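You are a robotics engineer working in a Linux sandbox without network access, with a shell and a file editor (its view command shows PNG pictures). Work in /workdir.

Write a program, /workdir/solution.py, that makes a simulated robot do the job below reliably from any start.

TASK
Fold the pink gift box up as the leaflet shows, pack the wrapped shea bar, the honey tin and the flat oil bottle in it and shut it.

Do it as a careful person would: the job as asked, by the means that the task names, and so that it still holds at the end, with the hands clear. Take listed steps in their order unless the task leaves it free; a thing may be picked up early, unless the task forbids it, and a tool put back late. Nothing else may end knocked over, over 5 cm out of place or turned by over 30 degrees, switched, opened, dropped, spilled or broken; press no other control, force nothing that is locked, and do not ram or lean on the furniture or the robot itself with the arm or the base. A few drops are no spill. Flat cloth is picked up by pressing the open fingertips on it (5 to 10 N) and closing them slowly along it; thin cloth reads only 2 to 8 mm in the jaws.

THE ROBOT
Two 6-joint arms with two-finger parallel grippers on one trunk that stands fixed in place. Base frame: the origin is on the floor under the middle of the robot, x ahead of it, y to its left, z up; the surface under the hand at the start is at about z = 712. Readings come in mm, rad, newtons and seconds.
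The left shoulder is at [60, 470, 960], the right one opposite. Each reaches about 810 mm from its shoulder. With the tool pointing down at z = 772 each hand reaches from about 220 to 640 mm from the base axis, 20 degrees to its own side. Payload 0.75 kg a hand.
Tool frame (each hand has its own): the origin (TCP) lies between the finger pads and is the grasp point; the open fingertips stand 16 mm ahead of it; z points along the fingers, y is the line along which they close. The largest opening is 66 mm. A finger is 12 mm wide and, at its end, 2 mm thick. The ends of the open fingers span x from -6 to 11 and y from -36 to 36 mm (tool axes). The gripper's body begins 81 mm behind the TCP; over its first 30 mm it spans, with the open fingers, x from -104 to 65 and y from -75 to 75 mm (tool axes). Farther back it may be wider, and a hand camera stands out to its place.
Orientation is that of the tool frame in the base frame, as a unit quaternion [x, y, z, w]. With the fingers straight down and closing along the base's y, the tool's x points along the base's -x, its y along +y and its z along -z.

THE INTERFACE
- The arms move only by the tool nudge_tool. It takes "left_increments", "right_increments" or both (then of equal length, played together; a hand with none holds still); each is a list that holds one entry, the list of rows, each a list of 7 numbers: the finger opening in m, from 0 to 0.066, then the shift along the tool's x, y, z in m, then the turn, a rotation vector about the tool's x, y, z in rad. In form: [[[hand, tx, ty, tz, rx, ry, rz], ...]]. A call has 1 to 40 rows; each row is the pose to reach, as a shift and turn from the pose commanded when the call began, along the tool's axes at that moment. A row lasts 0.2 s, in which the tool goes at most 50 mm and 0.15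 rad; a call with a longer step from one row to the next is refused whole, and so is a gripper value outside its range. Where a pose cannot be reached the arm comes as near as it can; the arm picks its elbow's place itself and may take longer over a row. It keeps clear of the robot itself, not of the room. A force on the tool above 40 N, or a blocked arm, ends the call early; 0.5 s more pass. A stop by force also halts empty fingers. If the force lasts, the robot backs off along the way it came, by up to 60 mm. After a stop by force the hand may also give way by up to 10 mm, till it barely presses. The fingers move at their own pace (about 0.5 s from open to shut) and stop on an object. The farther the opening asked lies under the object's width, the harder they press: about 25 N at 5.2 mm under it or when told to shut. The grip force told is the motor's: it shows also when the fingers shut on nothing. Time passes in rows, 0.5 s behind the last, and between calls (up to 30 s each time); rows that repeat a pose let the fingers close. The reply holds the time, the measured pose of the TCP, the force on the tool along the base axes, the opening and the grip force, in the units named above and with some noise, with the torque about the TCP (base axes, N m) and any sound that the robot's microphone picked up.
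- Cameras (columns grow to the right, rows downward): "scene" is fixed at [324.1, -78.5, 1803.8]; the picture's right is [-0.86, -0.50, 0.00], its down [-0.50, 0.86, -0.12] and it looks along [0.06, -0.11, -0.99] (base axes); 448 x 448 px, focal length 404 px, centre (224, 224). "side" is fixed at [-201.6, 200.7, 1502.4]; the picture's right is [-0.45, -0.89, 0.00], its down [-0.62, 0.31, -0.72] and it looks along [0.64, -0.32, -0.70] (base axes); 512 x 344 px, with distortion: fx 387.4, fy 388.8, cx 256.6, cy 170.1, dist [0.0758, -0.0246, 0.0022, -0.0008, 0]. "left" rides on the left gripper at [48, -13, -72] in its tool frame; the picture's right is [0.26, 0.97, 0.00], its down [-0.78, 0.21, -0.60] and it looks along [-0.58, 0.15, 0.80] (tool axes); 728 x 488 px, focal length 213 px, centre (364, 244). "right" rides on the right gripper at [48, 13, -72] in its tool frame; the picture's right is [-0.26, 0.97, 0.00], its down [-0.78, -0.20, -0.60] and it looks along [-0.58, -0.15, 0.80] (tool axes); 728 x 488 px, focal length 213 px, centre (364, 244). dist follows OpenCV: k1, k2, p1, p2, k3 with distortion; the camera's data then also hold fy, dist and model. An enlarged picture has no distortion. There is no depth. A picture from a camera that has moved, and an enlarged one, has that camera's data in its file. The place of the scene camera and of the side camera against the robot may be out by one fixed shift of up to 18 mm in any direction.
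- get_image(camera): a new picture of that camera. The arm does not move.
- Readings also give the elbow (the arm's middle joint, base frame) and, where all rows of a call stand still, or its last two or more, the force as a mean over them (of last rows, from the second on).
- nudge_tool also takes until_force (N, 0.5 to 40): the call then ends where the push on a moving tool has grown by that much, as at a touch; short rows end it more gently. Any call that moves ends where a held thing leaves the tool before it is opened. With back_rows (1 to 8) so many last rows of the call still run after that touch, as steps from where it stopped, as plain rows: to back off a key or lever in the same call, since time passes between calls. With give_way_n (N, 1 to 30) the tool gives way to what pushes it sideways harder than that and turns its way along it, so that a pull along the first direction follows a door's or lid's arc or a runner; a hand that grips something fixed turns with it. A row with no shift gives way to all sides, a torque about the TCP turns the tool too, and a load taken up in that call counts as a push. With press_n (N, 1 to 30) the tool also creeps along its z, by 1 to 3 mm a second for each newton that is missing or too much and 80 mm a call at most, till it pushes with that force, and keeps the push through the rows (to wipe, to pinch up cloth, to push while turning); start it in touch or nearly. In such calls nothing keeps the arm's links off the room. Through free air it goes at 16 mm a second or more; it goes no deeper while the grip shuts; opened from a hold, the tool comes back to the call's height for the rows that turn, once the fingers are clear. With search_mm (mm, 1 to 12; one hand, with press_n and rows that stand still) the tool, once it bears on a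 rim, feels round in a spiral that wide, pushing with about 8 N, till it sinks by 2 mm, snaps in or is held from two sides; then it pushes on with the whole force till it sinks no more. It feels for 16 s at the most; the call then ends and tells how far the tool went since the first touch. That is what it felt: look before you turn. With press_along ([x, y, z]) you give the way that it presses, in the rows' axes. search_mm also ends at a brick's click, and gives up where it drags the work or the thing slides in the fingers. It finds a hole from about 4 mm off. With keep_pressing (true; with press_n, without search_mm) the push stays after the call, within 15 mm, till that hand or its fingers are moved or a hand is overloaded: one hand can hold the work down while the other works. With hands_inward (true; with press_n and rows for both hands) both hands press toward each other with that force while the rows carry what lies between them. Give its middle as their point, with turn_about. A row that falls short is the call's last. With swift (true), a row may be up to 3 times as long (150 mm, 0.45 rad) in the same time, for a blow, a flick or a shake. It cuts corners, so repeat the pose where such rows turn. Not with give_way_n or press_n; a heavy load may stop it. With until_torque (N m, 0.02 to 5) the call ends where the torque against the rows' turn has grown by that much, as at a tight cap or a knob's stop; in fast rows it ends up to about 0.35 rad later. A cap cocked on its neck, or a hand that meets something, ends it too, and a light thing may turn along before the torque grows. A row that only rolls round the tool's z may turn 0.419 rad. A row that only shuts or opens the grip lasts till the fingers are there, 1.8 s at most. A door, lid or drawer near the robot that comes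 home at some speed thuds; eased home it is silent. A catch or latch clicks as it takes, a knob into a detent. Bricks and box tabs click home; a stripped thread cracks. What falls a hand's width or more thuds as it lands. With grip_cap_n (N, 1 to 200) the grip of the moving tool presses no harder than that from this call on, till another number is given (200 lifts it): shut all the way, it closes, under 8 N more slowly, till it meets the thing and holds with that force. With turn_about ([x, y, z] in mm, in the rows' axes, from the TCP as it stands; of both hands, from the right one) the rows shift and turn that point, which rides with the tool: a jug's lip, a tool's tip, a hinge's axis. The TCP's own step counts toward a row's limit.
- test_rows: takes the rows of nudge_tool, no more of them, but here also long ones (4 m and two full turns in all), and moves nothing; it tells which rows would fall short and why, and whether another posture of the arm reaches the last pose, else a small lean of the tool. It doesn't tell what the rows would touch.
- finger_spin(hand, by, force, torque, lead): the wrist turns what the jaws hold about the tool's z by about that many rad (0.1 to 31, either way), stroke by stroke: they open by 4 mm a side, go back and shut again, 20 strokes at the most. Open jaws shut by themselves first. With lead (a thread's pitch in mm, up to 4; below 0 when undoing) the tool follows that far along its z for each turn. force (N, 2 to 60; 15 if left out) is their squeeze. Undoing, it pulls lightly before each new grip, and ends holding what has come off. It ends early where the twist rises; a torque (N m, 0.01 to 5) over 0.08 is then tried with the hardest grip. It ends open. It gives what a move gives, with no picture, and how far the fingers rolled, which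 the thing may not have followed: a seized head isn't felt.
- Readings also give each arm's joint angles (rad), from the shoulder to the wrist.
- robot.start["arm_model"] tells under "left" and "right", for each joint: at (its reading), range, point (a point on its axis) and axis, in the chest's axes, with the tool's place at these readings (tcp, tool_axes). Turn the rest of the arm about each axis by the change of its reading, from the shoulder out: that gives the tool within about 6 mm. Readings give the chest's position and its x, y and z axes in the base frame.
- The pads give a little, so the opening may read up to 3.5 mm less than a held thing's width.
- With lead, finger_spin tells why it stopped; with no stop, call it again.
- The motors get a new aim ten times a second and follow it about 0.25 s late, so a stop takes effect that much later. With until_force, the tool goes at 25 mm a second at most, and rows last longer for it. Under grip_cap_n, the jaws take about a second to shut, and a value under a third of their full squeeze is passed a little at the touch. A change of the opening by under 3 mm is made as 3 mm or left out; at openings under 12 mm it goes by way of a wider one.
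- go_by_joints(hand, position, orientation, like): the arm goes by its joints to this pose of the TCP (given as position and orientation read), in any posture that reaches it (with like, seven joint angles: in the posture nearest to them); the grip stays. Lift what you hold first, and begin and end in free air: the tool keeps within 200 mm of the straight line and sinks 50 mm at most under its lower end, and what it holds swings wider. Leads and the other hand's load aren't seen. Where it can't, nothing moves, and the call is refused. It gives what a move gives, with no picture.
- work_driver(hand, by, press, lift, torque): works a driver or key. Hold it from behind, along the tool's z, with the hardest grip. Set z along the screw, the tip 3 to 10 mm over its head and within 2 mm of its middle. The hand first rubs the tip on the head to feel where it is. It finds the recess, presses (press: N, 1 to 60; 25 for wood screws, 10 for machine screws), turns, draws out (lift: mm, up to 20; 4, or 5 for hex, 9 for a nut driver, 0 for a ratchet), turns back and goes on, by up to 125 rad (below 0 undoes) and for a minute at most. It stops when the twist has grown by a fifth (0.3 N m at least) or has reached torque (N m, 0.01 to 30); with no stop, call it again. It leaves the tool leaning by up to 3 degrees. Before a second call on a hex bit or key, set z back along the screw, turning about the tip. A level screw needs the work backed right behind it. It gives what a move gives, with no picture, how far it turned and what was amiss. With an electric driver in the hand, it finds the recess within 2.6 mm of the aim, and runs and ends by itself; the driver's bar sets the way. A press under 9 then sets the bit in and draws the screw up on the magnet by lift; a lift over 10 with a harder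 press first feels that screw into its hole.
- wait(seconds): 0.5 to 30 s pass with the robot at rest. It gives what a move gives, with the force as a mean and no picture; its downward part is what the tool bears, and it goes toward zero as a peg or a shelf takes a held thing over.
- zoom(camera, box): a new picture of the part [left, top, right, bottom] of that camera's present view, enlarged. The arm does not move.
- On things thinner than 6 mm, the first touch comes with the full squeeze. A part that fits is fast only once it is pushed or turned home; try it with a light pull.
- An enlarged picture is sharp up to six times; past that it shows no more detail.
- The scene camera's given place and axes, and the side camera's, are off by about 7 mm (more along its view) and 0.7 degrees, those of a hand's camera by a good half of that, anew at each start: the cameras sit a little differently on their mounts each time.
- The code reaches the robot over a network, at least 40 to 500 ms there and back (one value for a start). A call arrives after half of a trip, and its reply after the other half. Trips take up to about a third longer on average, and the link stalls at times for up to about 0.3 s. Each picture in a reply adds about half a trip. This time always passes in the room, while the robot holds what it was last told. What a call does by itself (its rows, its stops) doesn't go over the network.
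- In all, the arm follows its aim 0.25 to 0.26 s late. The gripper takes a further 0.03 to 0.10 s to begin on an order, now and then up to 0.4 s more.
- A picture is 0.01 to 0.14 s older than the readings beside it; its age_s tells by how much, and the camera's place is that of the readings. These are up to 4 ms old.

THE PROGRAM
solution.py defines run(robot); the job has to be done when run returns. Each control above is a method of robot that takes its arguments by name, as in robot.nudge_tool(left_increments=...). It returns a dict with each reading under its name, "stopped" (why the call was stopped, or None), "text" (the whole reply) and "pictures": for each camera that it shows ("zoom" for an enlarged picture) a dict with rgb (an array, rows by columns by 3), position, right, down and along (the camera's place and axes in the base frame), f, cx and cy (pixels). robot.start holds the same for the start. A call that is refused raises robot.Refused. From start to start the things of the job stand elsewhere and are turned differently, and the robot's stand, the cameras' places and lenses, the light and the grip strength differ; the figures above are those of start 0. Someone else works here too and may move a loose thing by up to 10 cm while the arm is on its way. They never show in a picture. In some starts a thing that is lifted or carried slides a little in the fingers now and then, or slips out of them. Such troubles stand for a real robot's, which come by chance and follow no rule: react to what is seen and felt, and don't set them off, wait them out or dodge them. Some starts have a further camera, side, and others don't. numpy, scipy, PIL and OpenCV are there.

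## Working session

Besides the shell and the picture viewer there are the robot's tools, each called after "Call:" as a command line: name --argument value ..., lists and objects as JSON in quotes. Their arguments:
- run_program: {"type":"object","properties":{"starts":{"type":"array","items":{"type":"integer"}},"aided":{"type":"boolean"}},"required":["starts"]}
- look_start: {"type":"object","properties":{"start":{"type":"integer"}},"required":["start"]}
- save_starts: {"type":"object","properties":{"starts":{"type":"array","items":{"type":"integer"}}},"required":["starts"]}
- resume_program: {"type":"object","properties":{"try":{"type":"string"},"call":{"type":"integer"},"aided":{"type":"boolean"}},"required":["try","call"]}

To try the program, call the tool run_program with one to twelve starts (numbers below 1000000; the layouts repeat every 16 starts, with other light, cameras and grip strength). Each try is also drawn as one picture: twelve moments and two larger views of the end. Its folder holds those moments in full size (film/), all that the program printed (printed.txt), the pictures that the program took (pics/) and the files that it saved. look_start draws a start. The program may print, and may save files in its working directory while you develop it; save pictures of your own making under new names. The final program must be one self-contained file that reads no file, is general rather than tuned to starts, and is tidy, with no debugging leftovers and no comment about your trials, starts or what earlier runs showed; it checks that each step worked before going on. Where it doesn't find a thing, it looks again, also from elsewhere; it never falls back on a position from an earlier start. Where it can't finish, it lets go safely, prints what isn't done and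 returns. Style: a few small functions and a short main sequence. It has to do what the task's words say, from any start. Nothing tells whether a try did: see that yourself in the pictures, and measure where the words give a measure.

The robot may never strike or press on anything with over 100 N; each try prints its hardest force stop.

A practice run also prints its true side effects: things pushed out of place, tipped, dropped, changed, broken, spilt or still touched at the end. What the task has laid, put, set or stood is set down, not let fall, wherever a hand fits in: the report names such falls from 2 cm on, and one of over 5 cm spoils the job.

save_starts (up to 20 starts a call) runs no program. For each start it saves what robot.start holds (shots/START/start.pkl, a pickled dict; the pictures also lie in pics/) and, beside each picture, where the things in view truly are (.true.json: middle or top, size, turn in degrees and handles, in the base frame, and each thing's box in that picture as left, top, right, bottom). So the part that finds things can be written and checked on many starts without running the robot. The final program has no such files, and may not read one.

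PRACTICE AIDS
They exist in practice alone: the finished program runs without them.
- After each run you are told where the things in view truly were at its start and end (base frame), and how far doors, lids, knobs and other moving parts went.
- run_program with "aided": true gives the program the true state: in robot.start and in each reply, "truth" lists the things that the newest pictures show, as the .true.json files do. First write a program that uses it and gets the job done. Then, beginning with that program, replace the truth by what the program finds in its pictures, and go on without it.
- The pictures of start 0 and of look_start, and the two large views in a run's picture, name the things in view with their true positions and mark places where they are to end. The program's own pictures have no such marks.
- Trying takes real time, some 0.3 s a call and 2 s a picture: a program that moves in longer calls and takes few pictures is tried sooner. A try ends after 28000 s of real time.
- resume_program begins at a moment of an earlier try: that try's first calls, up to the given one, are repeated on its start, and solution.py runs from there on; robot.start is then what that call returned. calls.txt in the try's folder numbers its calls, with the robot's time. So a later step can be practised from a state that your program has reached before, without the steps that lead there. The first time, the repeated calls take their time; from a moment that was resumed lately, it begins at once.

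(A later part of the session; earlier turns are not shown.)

```bash
cd /workdir && cat src/*.py > solution.py && sed -n 1,620p solution.py
```

```text
"""Folds the pink gift box, packs the shea bar, the honey tin and the oil bottle in it, and shuts it.

A hinged model of the blank is fitted to the card's edges in the pictures. That gives the box's place, the angle of
every crease and the errors of the arms' readings. Card springs back, so each fold is worked, measured and worked
again until it stays. A pose is (fingertips, tool axes, opening); lengths are in mm and angles in degrees, except for
joint angles and rotation vectors.
"""
from contextlib import suppress
from itertools import compress, islice, product

import cv2
import numpy as np
from scipy.ndimage import map_coordinates
from scipy.spatial.transform import Rotation

UP = np.array([0.0, 0.0, 1.0])
TABLE = 712.0
CARD = 3.0
FLIP = np.diag([-1.0, -1.0, 1.0])  # half a turn about the tool's axis
TIP = np.array([3.0, 0.0, 16.0])  # middle of the shut fingertips, tool frame
BODY = np.array([[x, side * y, -81] for x, y in ((-104, 30), (-20, 75), (20, 75), (65, 30)) for side in (-1, 1)])
OUTERMOST = np.vstack([BODY, (3, -42, 16), (3, 42, 16), (-108, 0, -135), (42, 0, -154), (0, 42, -154), (0, -42, -154)])
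TRUNK = (180, 860)  # the robot's own body lies behind this x and below this z
DECK = (192, 800)  # its deck hides what lies behind this x and below this z
JOINTS = [0, 1, 3, 4, 5, 6]
DEAD_BAND = np.radians([0.27, 0.13, 0.19, 0.14, 0.1, 0.33])  # lag of each unloaded joint through friction
STIFFNESS = 1000 * np.array([70, 265, 210, 78, 55, 10])  # of each joint, N mm per rad
HAND = np.array([(0, y, -96, 24) for y in (-55, -20, 20, 55)] + [(0, y, -50, 22) for y in (-25, 25)]  # as balls
                + [(-45, 0, -105, 30), (-78, 0, -105, 34), (46, 0, -85, 27), (0, 0, -140, 40), (0, 0, -190, 40)])
FINGERS = np.array([(364, 184), (170, 212), (90, 330), (60, 420), (0, 420), (0, 488),  # hidden in a hand's picture
                    (728, 488), (728, 420), (668, 420), (638, 330), (558, 212)])


class Failed(Exception):
    """A step could not be done."""


class Stopped(Failed):
    """A move did not run its course."""


# ---- Geometry --------------------------------------------------------------------------------------------------------

def unit(v):
    v = np.asarray(v, float)
    return v / np.linalg.norm(v)


def along(degrees):
    return np.array([np.cos(np.radians(degrees)), np.sin(np.radians(degrees))])


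def azimuth(v):
    return np.degrees(np.arctan2(v[1], v[0]))


def turn(rotvec):
    return cv2.Rodrigues(np.asarray(rotvec, float))[0]


def turn_of(R):
    return Rotation.from_matrix(R).as_rotvec()


def spin(axis, degrees):
    return turn(unit(axis) * np.radians(degrees))


def axes(z, y):
    """Tool axes with the fingers along z, closing as nearly as may be along y."""
    z = unit(z)
    y = unit(y - z * (z @ y))
    return np.column_stack([np.cross(y, z), y, z])


def lean(azimuth, tilt, roll=0.0):
    """Tool pointing down with its wrist leaning towards an azimuth; at roll 0 the jaws close across the lean."""
    u = spin(UP, azimuth)[:, 0]
    t = np.radians(tilt)
    return axes(-u * np.sin(t) - UP * np.cos(t), np.cross(u, UP)) @ spin(UP, roll)


def rows_between(a, b, shift, angle):
    """How many steps of at most that shift and angle lead from one pose to another."""
    return int(max(np.linalg.norm(b[0] - a[0]) / shift, np.linalg.norm(turn_of(b[1] @ a[1].T)) / angle)) + 1


def between(a, b, steps):
    """Evenly spaced poses after a, up to b."""
    swing = turn_of(b[1] @ a[1].T)
    return [(a[0] + (b[0] - a[0]) * t, turn(swing * t) @ a[1], b[2]) for t in np.arange(1, steps + 1) / steps]


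def through(stages, steps):
    """Evenly spaced rows of numbers that lead through the given ones."""
    legs = zip(stages, stages[1:], np.broadcast_to(steps, len(stages) - 1))
    return np.vstack([np.linspace(a, b, count, endpoint=False) for a, b, count in legs] + [stages[-1]])


def off_trunk(tip, R):
    """How far a hand keeps from the robot's own body."""
    return (tip + (OUTERMOST - TIP) @ R.T - [TRUNK[0], np.inf, TRUNK[1]]).max(1).min()


def spared(tip, R, margin):
    """The nearest place above and ahead at which a hand keeps that far from the robot's own body."""
    return tip + max(0, margin - off_trunk(tip, R)) * np.array([1, 0, 1])


def gap(path, other):
    """The least distance between two hands anywhere on their paths."""
    a, b = (np.vstack([tip + (HAND[:, :3] - TIP) @ R.T for tip, R, _ in poses]) for poses in (path, other))
    reach = np.tile(HAND[:, 3], len(path))[:, None] + np.tile(HAND[:, 3], len(other))
    return (np.linalg.norm(a[:, None] - b, axis=2) - reach).min()


# ---- The arms --------------------------------------------------------------------------------------------------------

class Arm:
    """One arm: its kinematics, the error of its readings and the pose it was last told."""

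    def __init__(self, name, start):
        model = start["arm_model"][name]
        chest = np.array(start["chest position"], float)
        self.name = name
        self.side = 1 if name == "left" else -1
        self.eye = np.array([48, -13 * self.side, -72]) - TIP  # its camera, from the fingertips
        self.rest = np.array(model["at"])[JOINTS]
        self.range = np.array(model["range"])[JOINTS] + [0.04, -0.04]
        self.range[[2, 4], 0] = 0.22  # clear of the stretched elbow and of the straight wrist
        self.points = np.array(model["point"])[JOINTS] + chest
        self.axes = np.array([unit(model["axis"][j]) for j in JOINTS])
        self.tcp = np.array(model["tcp"]) + chest
        self.tool = Rotation.from_matrix(np.array(model["tool_axes"]).T).as_matrix()
        self.error = np.zeros(18)  # joint zeros, base shift and turn, camera shift and turn
        self.update(start)
        self.push = np.zeros(3)  # force that the fingertips are to exert
        self.aim = (None, None, 66.0)
        self.rest_here()

    def update(self, reply):
        self.read = (np.array(reply[self.name + "_position"], float),
                     Rotation.from_quat(reply[self.name + "_orientation"]).as_matrix())
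        self.q = np.array(reply[self.name + "_joint angles"])[JOINTS]
        self.width = reply[self.name + "_gripper_width"]
        self.squeeze = reply[self.name + "_gripper_force"]
        self.force = np.array(reply[self.name + "_force"], float)

    def chain(self, q):
        """TCP, tool axes, and a point and the direction of each joint's axis."""
        R, shift, points, directions = np.eye(3), np.zeros(3), [], []
        for point, axis, angle in zip(self.points, self.axes, q - self.rest):
            points.append(R @ point + shift)
            directions.append(R @ axis)
            step = turn(axis * angle)
            shift = shift + R @ (point - step @ point)
            R = R @ step
        return R @ self.tcp + shift, R @ self.tool, np.array(points), np.array(directions)

    def effect(self, q, point):
        """How joint angles and a shift and turn of the arm's base move a point that rides on the tool."""
        _, _, points, directions = self.chain(q)
        eye = np.eye(3)
        return np.block([[np.cross(directions, point - points).T, eye, np.cross(eye, point - points[1]).T],
                         [directions.T, 0 * eye, eye]])

    def true_chain(self, q):
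        p, R, points, directions = self.chain(q + self.error[:6])
        tilt = turn(self.error[9:12])
        return tilt @ (p - points[1]) + points[1] + self.error[6:9], tilt @ R, points, directions

    def corrected(self, read, q):
        """The true TCP and tool axes behind a reading."""
        p, R = self.chain(q)[:2]
        true_p, true_R = self.true_chain(q)[:2]
        return read[0] + true_p - p, true_R @ R.T @ read[1]

    def pose(self):
        """Where the fingertips truly are, and the tool's axes."""
        p, R = self.corrected(self.read, self.q)
        return p + R @ TIP, R

    def solve(self, tip, R, q, bounded=False):
        """Joint angles near q that put the fingertips there, and by how much they miss.

        Bounded, the joints keep inside their ranges, and the tool rather leans than misses its place."""
        low, high = self.range.T if bounded else (-9, 9)
        weight = 30 if bounded else 200
        for _ in range(40):
            q = np.clip(q, low, high)
            p, now, points, directions = self.true_chain(q)
            p = p + now @ TIP
            miss = np.r_[tip - p, weight * turn_of(R @ now.T)]
            J = np.vstack([np.cross(directions, p - points).T, weight * directions.T])
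            J = J * ~((q <= low) & (miss @ J < 0) | (q >= high) & (miss @ J > 0))
            step = np.linalg.solve(J.T @ J + 9 * np.eye(6), J.T @ miss)
            if np.abs(step).max() < 5e-5:
                break
            q = q + step * min(1, 0.4 / np.abs(step).max())
        return np.clip(q, low, high), np.linalg.norm(miss)

    def posture(self, tip, R):
        """Joint angles for a pose, elbow up and with the wrist unwound."""
        away = tip - 216 * R[:, 2] - self.points[1]
        ahead = self.tcp - self.points[1]
        waist = self.rest[0] + np.arctan2(away[1], away[0]) - np.arctan2(ahead[1], ahead[0])
        q = np.array([waist, 0.6, 1.2, 0.0, 1.2, 0.0])
        q[5] = turn_of(self.chain(q)[1].T @ R)[2] * np.sign(self.axes[5] @ self.tool[:, 2])
        q = self.solve(tip, R, q)[0]
        return (q + np.pi) % (2 * np.pi) - np.pi

    def stretch(self, pose):
        """The distance from shoulder to wrist, as a share of the most."""
        wrist = pose[0] - 216 * pose[1][:, 2]
        return np.linalg.norm(wrist - self.points[1]) / np.linalg.norm(np.diff(self.points[[1, 2, 4]], axis=0), axis=1).sum()

    def room(self, path):
        """How far, in rad, a path keeps from the ends of the joints' ranges; below zero if it is out of reach."""
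        q, least = self.posture(*path[0][:2]), np.inf
        for tip, R, _ in path:
            q, miss = self.solve(tip, R, q)
            least = min(least, (q - self.range[:, 0]).min(), (self.range[:, 1] - q).min(), 1 - miss, off_trunk(tip, R) / 100)
        return least

    def best_roll(self, path):
        """Of the two rolls that give the same grip, the path in that one which leaves the joints more room."""
        return max(([(tip, R @ roll, grip) for tip, R, grip in path] for roll in (np.eye(3), FLIP)), key=self.room)

    def trail(self):
        """How far the fingertips are from their aim."""
        return np.linalg.norm(self.pose()[0] - self.aim[0])

    def sag(self, q):
        """How far each joint gives under the arm's own weight."""
        p, R, points, directions = self.chain(q)
        weights = ((points[2], 9.1, 2), (points[4], 4.9, 3), (p - 90 * R[:, 2] - 2 * R[:, 0], 2.6, 6))
        return sum((np.cross(at - points, -weight * UP) * directions).sum(1) * (np.arange(6) < borne)
                   for at, weight, borne in weights) / STIFFNESS

    def rest_here(self):
        """Guesses from the readings what the motors aim at, as is needed after a stop."""
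        self.told, self.sure = self.chain(self.q - self.sag(self.q))[:2], False
        self.aim_q, self.lag, self.strain = self.q, np.zeros(6), np.zeros(6)
        self.aim = (*self.pose(), self.aim[2])

    def line(self, tip=None, R=None, grip=None, speed=30, start=None):
        """Evenly spaced poses from the present aim (or from start) to a new one."""
        start = start or self.aim
        end = [old if new is None else new for old, new in zip(start, (tip, R, grip))]
        return between(start, end, rows_between(start, end, speed, min(0.11, speed / 100)))

    def across(self, start, end, R, grip, speed=35):
        """Poses that lead from one point to another at an even slope, while the wrist turns the way its joints allow."""
        q0, q1, path = self.solve(start, self.aim[1], self.aim_q, bounded=True)[0], self.posture(end, R), []
        steps = int(max(np.linalg.norm(end - start) / speed, np.abs(q1 - q0).max() / 0.12)) + 1
        for t in np.arange(1, steps + 1) / steps:
            p, M = self.true_chain(q0 + (q1 - q0) * t)[:2]
            path.append((spared(np.r_[(p + M @ TIP)[:2], start[2] + t * (end[2] - start[2])], M, 12), M, grip))
        return path

    def commands(self, path):
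        """The poses to tell the motors so that the fingertips follow a path in spite of errors and friction."""
        out = []
        for tip, R, grip in path:
            q, miss = self.solve(tip, R, self.aim_q)
            if miss > 1 or (np.minimum(q - self.range[:, 0], self.range[:, 1] - q) < 0).any():
                q = self.solve(tip, R, self.aim_q, bounded=True)[0]
            strain = self.effect(q, tip)[:3, :6].T @ self.push / STIFFNESS
            self.lag = np.clip(self.lag + (q + strain - self.aim_q - self.strain) / np.radians(0.15), -1, 1)
            self.aim_q, self.strain = q, strain
            sag = self.sag(q)
            out.append((*self.chain(q + strain - sag + self.lag * (DEAD_BAND + 0.56 * np.abs(sag)))[:2], grip))
        return out


# ---- The box ---------------------------------------------------------------------------------------------------------

def mirrored(half):
    return half + [(-x, y) for x, y in half[::-1]]


def blank():
    """The panels of the flat blank: parent, a point of the crease, the way out from the crease, and outline."""
    panels = {
        "base": (None, None, None, mirrored([(86.5, -71.7), (86.5, 71.6)])),
        "front": ("base", (0, -71.7), (0, -1), mirrored([(87.5, -119.8), (87.5, -71.7)])),
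        "top": ("front", (0, -119.8), (0, -1), mirrored([(83.3, -126.7), (83.5, -119.8)])),
        "inner": ("top", (0, -126.7), (0, -1), mirrored(
            [(29.5, -172.5), (31, -175.5), (63.5, -175.5), (65, -172.5), (80.7, -172.5), (83.3, -126.7)])),
        "back": ("base", (0, 71.6), (0, 1), mirrored([(87.5, 71.6), (87.5, 119.5)])),
        "lid": ("back", (0, 119.5), (0, 1), mirrored([(83, 119.5), (83, 252.4)])),
        "flap": ("lid", (0, 252.4), (0, 1), mirrored([(77, 252.4), (66, 294.5)]))}
    for sx in (1, -1):
        def half(outline):
            return [(sx * x, y) for x, y in outline[::sx]]
        panels["side", sx] = ("base", (86.5 * sx, 0), (sx, 0), half([(86.5, -69), (134.8, -69), (134.8, 69), (86.5, 69)]))
        panels["ear", sx, -1] = (("side", sx), (0, -68), (0, -1), half(
            [(89.5, -128), (122.8, -128), (132.8, -108), (132.8, -68), (89.5, -68)]))
        panels["ear", sx, 1] = (("side", sx), (0, 68), (0, 1), half(
            [(89.5, 68), (132.8, 68), (132.8, 104.5), (122.8, 124.3), (89.5, 124.3)]))
        panels["wing", sx] = ("lid", (82.2 * sx, 0), (sx, 0), half(
            [(82.2, 126.5), (90, 129.5), (97, 134.5), (104, 141.5), (113, 155), (121.5, 170), (121.5, 232), (82.2, 247.5)]))
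    return panels


def rim(outline):
    """Points every 4 mm along an outline, with the outward direction at each."""
    rows = []
    for a, b in zip(np.array(outline), np.roll(outline, -1, 0)):
        way, length = unit(b - a), np.linalg.norm(b - a)
< truncated lines 311-352 >

    def rims(self):
        """Points along the edges of every panel."""
        return np.vstack([RIMS[name][:, :3] @ R.T + shift for name, (R, shift, _) in self.frames().items()])

    def cover(self):
        """Points of the table that lie under the box."""
        middles = [face.mean(0) for face in self.faces()[::2]]
        return np.vstack([self.rims()[::2], middles])[:, :2]

    def local(self, points):
        """Points on the table as seen in the box's frame."""
        return (points - self.origin[:2]) @ self.R[:2, :2]

    def on(self, name, point, folds, tool=np.eye(3)):
        """Where a point and axes that ride on a panel of the blank come to be with some creases folded otherwise."""
        R, shift, _ = Box(*self.origin[:2], self.yaw, {**self.angles, **folds}).frames()[name]
        return R @ point + shift, R @ tool

    def near(self, goal, shift, degrees):
        return np.linalg.norm(self.origin - goal.origin) < shift and abs(self.towards(goal, 1).yaw - self.yaw) < degrees

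    def towards(self, goal, share):
        """The box that share of the way to another place."""
        x, y, _ = self.origin + share * (goal.origin - self.origin)
        return Box(x, y, self.yaw + share * ((goal.yaw - self.yaw + 180) % 360 - 180), self.angles)


SIDE_PLACE = Box(385, -105, 180)  # here the right hand reaches both sides
WORKPLACE = Box(362, -24, 180)  # here the hands reach the ears and the front wall
LAST_PLACE = Box(380, -12, 180)  # here they have room for the rest


# ---- Seeing the box --------------------------------------------------------------------------------------------------

def drawn(outlines, shape):
    """A mask of what the outlines cover."""
    mask = np.zeros(shape, np.uint8)
    for outline in outlines:
        cv2.fillPoly(mask, [np.round((np.clip(outline, -9999, 9999) - 0.5) * 8).astype(np.int32)], 1, shift=3)
    return mask


def sample(image, pixels):
    return map_coordinates(image, [pixels[..., 1] - 0.5, pixels[..., 0] - 0.5], order=1, mode="nearest")


def past_deck(eye, rays):
    """Whether rays from a camera go down clear of the robot's deck."""
    return rays[..., 0] * (eye[2] - DECK[1]) > np.minimum(rays[..., 2], 0) * (eye[0] - DECK[0])


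class View:
    """A picture, the place of its camera, and which of its pixels show card (1), table (-1) or neither."""

    def __init__(self, picture, arm=None):
        self.rgb, self.f, self.centre = picture["rgb"], picture["f"], np.array([picture["cx"], picture["cy"]])
        self.given = np.array(picture["position"], float), np.column_stack([picture[k] for k in ("right", "down", "along")])
        self.arm, self.reading = arm, arm and (arm.read, arm.q)
        logs = np.log(cv2.GaussianBlur(self.rgb.astype(np.float32), (0, 0), 0.7) + 8)
        red, blue = logs[..., 0] - logs[..., 1], logs[..., 2] - logs[..., 1]
        self.hue = np.dstack([red, blue])
        self.light, self.pink = logs[..., 0], np.minimum(red + blue, 1.3 * red)
        self.pink[(self.rgb[..., 0] > 252) & (self.rgb[..., 1] < 245) & (blue > -0.05)] += 0.12  # card in the sun
        self.place(np.zeros(6))
        rays = np.dstack([*np.indices(red.shape)[::-1] - self.centre[:, None, None], np.full(red.shape, self.f)])
        self.free = (1 - drawn([FINGERS] if arm else [], red.shape)) * past_deck(self.position, rays @ self.axes.T)
        card = (self.pink > 0.14) & (self.light > np.log(70))
        table = (self.pink < 0.1) & (blue < 0) & (self.light > np.log(100)) & (self.rgb[..., 1] < 250)
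        self.evidence = (card.astype(np.float32) - table) * self.free
        slope = cv2.GaussianBlur(np.hypot(*np.gradient(logs[..., 1])), (0, 0), 1.2)
        self.lines = np.pad((np.minimum(10 * slope, 1) * self.free)[1:-1, 1:-1], 1)

    def place(self, slack):
        """Puts the camera where the arm's calibration and a further small shift and turn say it is."""
        self.position, self.axes = self.given
        if self.arm:
            (p, R), (true_p, self.tool) = self.reading[0], self.arm.corrected(*self.reading)
            self.position = true_p + self.tool @ ((self.position - p) @ R + self.arm.error[12:15])
            self.axes = self.tool @ turn(self.arm.error[15:]) @ R.T @ self.axes
        self.position, self.axes = self.position + slack[:3], turn(slack[3:]) @ self.axes

    def project(self, points):
        ahead = (points - self.position) @ self.axes
        return self.centre + self.f * ahead[..., :2] / np.maximum(ahead[..., 2:], 5)

    def plan(self, image, middle, half, step, height):
        """An image as seen from straight above on a level plane; columns run along x and rows along y."""
        grid = np.arange(-half, half + step / 2, step)
        points = np.stack(np.broadcast_arrays(middle[0] + grid, middle[1] + grid[:, None], height), -1)
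        pixels = (self.project(points) - 0.5).astype(np.float32)
        return cv2.remap(image, pixels[..., 0], pixels[..., 1], cv2.INTER_LINEAR)

    def bare(self, spots, radius):
        """Whether the table around each spot is in the picture and has nothing but its own hue."""
        hues = np.array([self.plan(self.hue, spot, radius, 4, TABLE) for spot in spots])
        shown = [self.plan(np.float32(self.free), spot, radius + 12, 4, TABLE).all() for spot in spots]
        return ((abs(hues - np.median(hues, axis=(0, 1, 2))).max(3) > 0.16).mean((1, 2)) < 0.02) & shown

    def shadow(self, box):
        """The pixels that a box covers."""
        return drawn([self.project(face) for face in box.faces()], self.pink.shape)

    def mismatch(self, box):
        """The share of table seen where the panels around the base should be, and of card seen around the box."""
        covered = self.shadow(box)
        inside = self.evidence[covered > drawn([self.project(box.faces()[0])], covered.shape)]
        around = self.evidence[cv2.dilate(covered, np.ones((17, 17))) > cv2.dilate(covered, np.ones((5, 5)))]
        return (inside < 0).sum() / max(1, (inside > 0).sum()), (around > 0).sum() / max(1, around.size)

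    def edges(self, pixels, normals, reach):
        """How far along each normal the card ends, and whether such an end was found."""
        steps = np.arange(-reach - 3, reach + 3.1, 0.5)
        lines = pixels[:, None] + steps[:, None] * normals[:, None]
        pink, light, free = (sample(image, lines) for image in (self.pink, self.light, self.free))
        ends = (pink[:, :-12] > 0.14) & (pink[:, 12:] < 0.14) & (light[:, 12:] > light[:, :-12] - 0.6)
        slope = pink[:, 4:-8] - pink[:, 8:-4]
        merit = slope * ends * free[:, 12:] * free[:, :-12] / (1 + (steps[6:-6] / reach) ** 2 / 2)
        rows, best = np.arange(len(pixels)), np.clip(merit.argmax(1), 1, merit.shape[1] - 2)
        a, b, c = (slope[rows, best + k] for k in (-1, 0, 1))
        nudge = np.clip(0.25 * (a - c) / np.minimum(a - 2 * b + c, -1e-6), -0.5, 0.5)
        return steps[best + 6] + nudge, (merit[rows, best] > 0.05) & (best == merit.argmax(1))


class Tracker:
    """A Kalman filter over both arms' errors, a hand camera's slack, the box's place and folds, and the scene camera."""

    SLACK, PLACE, FOLDS, SCENE = slice(36, 42), slice(42, 45), slice(45, -6), slice(-6, None)

    def __init__(self, arms):
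        self.state = np.zeros(51 + len(CREASES))
        self.parts = {arm: slice(18 * i, 18 * i + 18) for i, arm in enumerate(arms)}
        for arm, part in self.parts.items():
            arm.error = self.state[part]
        arm_doubt = np.r_[np.radians([1, 1, 1, 2, 2, 2]), [4] * 3, [0.005] * 3, [4] * 3, [0.007] * 3]
        self.cov = np.diag(np.r_[arm_doubt, arm_doubt, [1] * 9, [0.3] * len(CREASES), [12] * 3, [0.012] * 3] ** 2)

    @property
    def box(self):
        return Box(*self.state[self.PLACE], dict(zip(CREASES, self.state[self.FOLDS])))

    def index(self, part):
        return np.arange(len(self.state))[45 + CREASES.index(part) if part in CREASES else part]

    def assume(self, part, value, doubt=4):
        """Replaces what is known about a crease or another part of the state."""
        index = np.atleast_1d(self.index(part))
        self.cov[index], self.cov[:, index] = 0, 0
        self.state[index], self.cov[index, index] = value, np.square(doubt)

    def place(self, view):
        view.place(self.state[self.SLACK if view.arm else self.SCENE])

    def search(self, view, yaws):
        """Finds the box anywhere on the table, at one of these turns."""
        middle, box, found = np.array([380, -60]), self.box, []
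        seen = view.plan(view.evidence, middle, 600, 3, TABLE)
        for yaw in yaws:
            faces = [(view.position + (face - view.position) * (TABLE - view.position[2]) / (face[:, 2:] - view.position[2]))
                     for face in Box(*box.origin[:2], yaw, box.angles).faces()]
            shape = drawn([(face - box.origin)[:, :2] / 3 + 110.5 for face in faces], (221, 221))
            _, score, _, at = cv2.minMaxLoc(cv2.matchTemplate(seen, shape.astype(np.float32), cv2.TM_CCORR))
            found.append((score, *(middle - 270 + 3 * np.array(at)), yaw))
        self.assume(self.PLACE, max(found)[1:], [20, 20, 4])

    def scan(self, views, names, expected):
        """Finds roughly how far the named creases are folded."""
        box, trust = self.box, 0 if "lid" in names else 12  # the lines printed on the lid look like edges

        def merit(angles):
            box.angles.update(zip(names, angles))
            rims = box.rims()
            card = sum(cv2.sumElems(view.evidence * view.shadow(box))[0] for view in views)
            lines = sum(sample(view.lines, view.project(rims)).sum() for view in views)
            return card + trust * lines - abs(angles - expected).sum()

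        steps = np.arange(-30 * (names[0][0] == "ear"), {"inner": 127, "lid": 93}.get(names[-1], 115), 3.0 * len(names))
        return max(product(steps, repeat=len(names)), key=merit)

    def outline(self, view):
        """Pixels of the box's outline, the outward normal at each, and how the state moves them along it."""
        box, rows, edge_on = self.box, [], []
        covered = view.shadow(box)
        for name, (R, shift, creases) in box.frames().items():
            facing = unit(view.position - shift) @ R[:, 2]
            points = RIMS[name][:, :3] @ R.T + shift + np.sign(facing) * CARD / 2 * R[:, 2]
            edge_on += [view.project(points)] * int(abs(facing) < 0.12)
            out = RIMS[name][:, 3:] @ R.T
            across = np.cross(np.cross(out, R[:, 2]), points - view.position)
            across *= (np.sign((across * out).sum(1)) / np.linalg.norm(across @ view.axes[:, :2], axis=1))[:, None]
            depth = (points - view.position) @ view.axes[:, 2]
            pull = across * view.f / np.maximum(depth, 5)[:, None]
            J = np.zeros((len(points), len(self.state)))
            J[:, self.SLACK if view.arm else self.SCENE] = -np.c_[pull, np.cross(points - view.position, pull)]
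            J[:, self.PLACE] = np.c_[pull[:, :2], np.radians(np.cross(points - box.origin, pull)[:, 2])]
            for crease, (point, axis) in creases.items():
                J[:, self.index(crease)] = np.radians(np.cross(points - point, pull) @ axis)
            rows.append((view.project(points), across @ view.axes[:, :2], J, np.linalg.norm(pull, axis=1), depth))
        pixels, normals, J, scale, depth = map(np.concatenate, zip(*rows))
        if view.arm:
            J[:, self.parts[view.arm]] = J[:, self.SLACK] @ np.c_[
                view.arm.effect(view.reading[1], view.position), np.kron(np.eye(2), view.tool)]
        keep = (depth > 30) & (pixels > 4).all(1) & (pixels < np.array(covered.shape[::-1]) - 4).all(1)
        keep &= sample(view.free, pixels) > sample(cv2.dilate(drawn(edge_on, covered.shape), np.ones((7, 7))), pixels)
        for beyond in (2 + 2.5 * scale, 4 + 4 * scale):
            keep &= sample(covered, pixels + beyond[:, None] * normals) == 0
        return pixels[keep], normals[keep], J[keep], scale[keep]

    def misfit(self, view, reach):
        """How far the card's edges lie from the outline, how much each counts, and how the state moves them."""
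        self.place(view)
        pixels, normals, J, scale = self.outline(view)
        misses, found = view.edges(pixels, normals, reach)
        return misses, found / (1 + (5 * misses / reach) ** 2) / (max(reach / 4, 1) ** 2 + scale ** 2), J

    def fit(self, views, loose=()):
        """Fits the state to the card's edges; keeps the result and returns True if the pictures bear it out."""
        self.assume(self.SLACK, 0, np.repeat([0.5, 0.002], 3))
        before, prior, known = self.state.copy(), self.state.copy(), np.linalg.inv(self.cov)
        folds = [self.index(name) for name in loose]
        for reach in (30, 20, 20, 12, 9, 8, 5, 4, 3, 3):
            if loose and reach == 9:
                self.state[folds] = prior[folds] = self.scan(views, loose, before[folds])
            misses, weights, J = map(np.concatenate, zip(*[self.misfit(view, reach) for view in views]))
            if reach > 9:
                weights *= ~J[:, folds].any(1)
            information = known + J.T @ (J * weights[:, None])
            self.state += np.linalg.solve(information, J.T @ (weights * misses) + known @ (prior - self.state))
        holes, spill = np.max([view.mismatch(self.box) for view in views], axis=0)
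        surprise = (self.state - prior) @ known @ (self.state - prior)
        if ((weights > 0) & (abs(misses) < 1.5)).sum() > 40 and holes < 0.25 and spill < 0.2 and surprise < 60:
            self.cov = np.linalg.inv(information)
            return True
        self.state[:] = before
        for view in views:
            self.place(view)
        return False

    def loosen(self, loose):
        """Allows for what the hands may have done to the box since it was last seen."""
        self.assume(self.PLACE, self.state[self.PLACE], np.maximum(self.cov.diagonal()[self.PLACE] ** 0.5, [12, 12, 4]))
        angles = self.box.angles
        firm = LOCKED if angles["front"] > 85 else ()
        for name, angle in angles.items():
            self.assume(name, angle, 4 if name in loose else 0.2 if name in firm else 1 if abs(angle) < 5 else 2)

    def update(self, views, loose=()):
        """Fits the box where it was, or else wherever the pictures show it."""
        if self.fit(views, loose):
            return True
        place = self.state[self.PLACE].copy()
        self.search(views[0], place[2] + np.arange(-48, 49, 4))
        if self.fit(views, loose):
            return True
        self.assume(self.PLACE, place, [12, 12, 4])
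        return False


# ---- Seeing the gifts ------------------------------------------------------------------------------------------------

def oblong(left, right, low, high):
    return np.array([(left, low), (right, low), (right, high), (left, high)], float)


def disc(radius):
    return radius * np.array([along(a) for a in range(0, 360, 10)])
```

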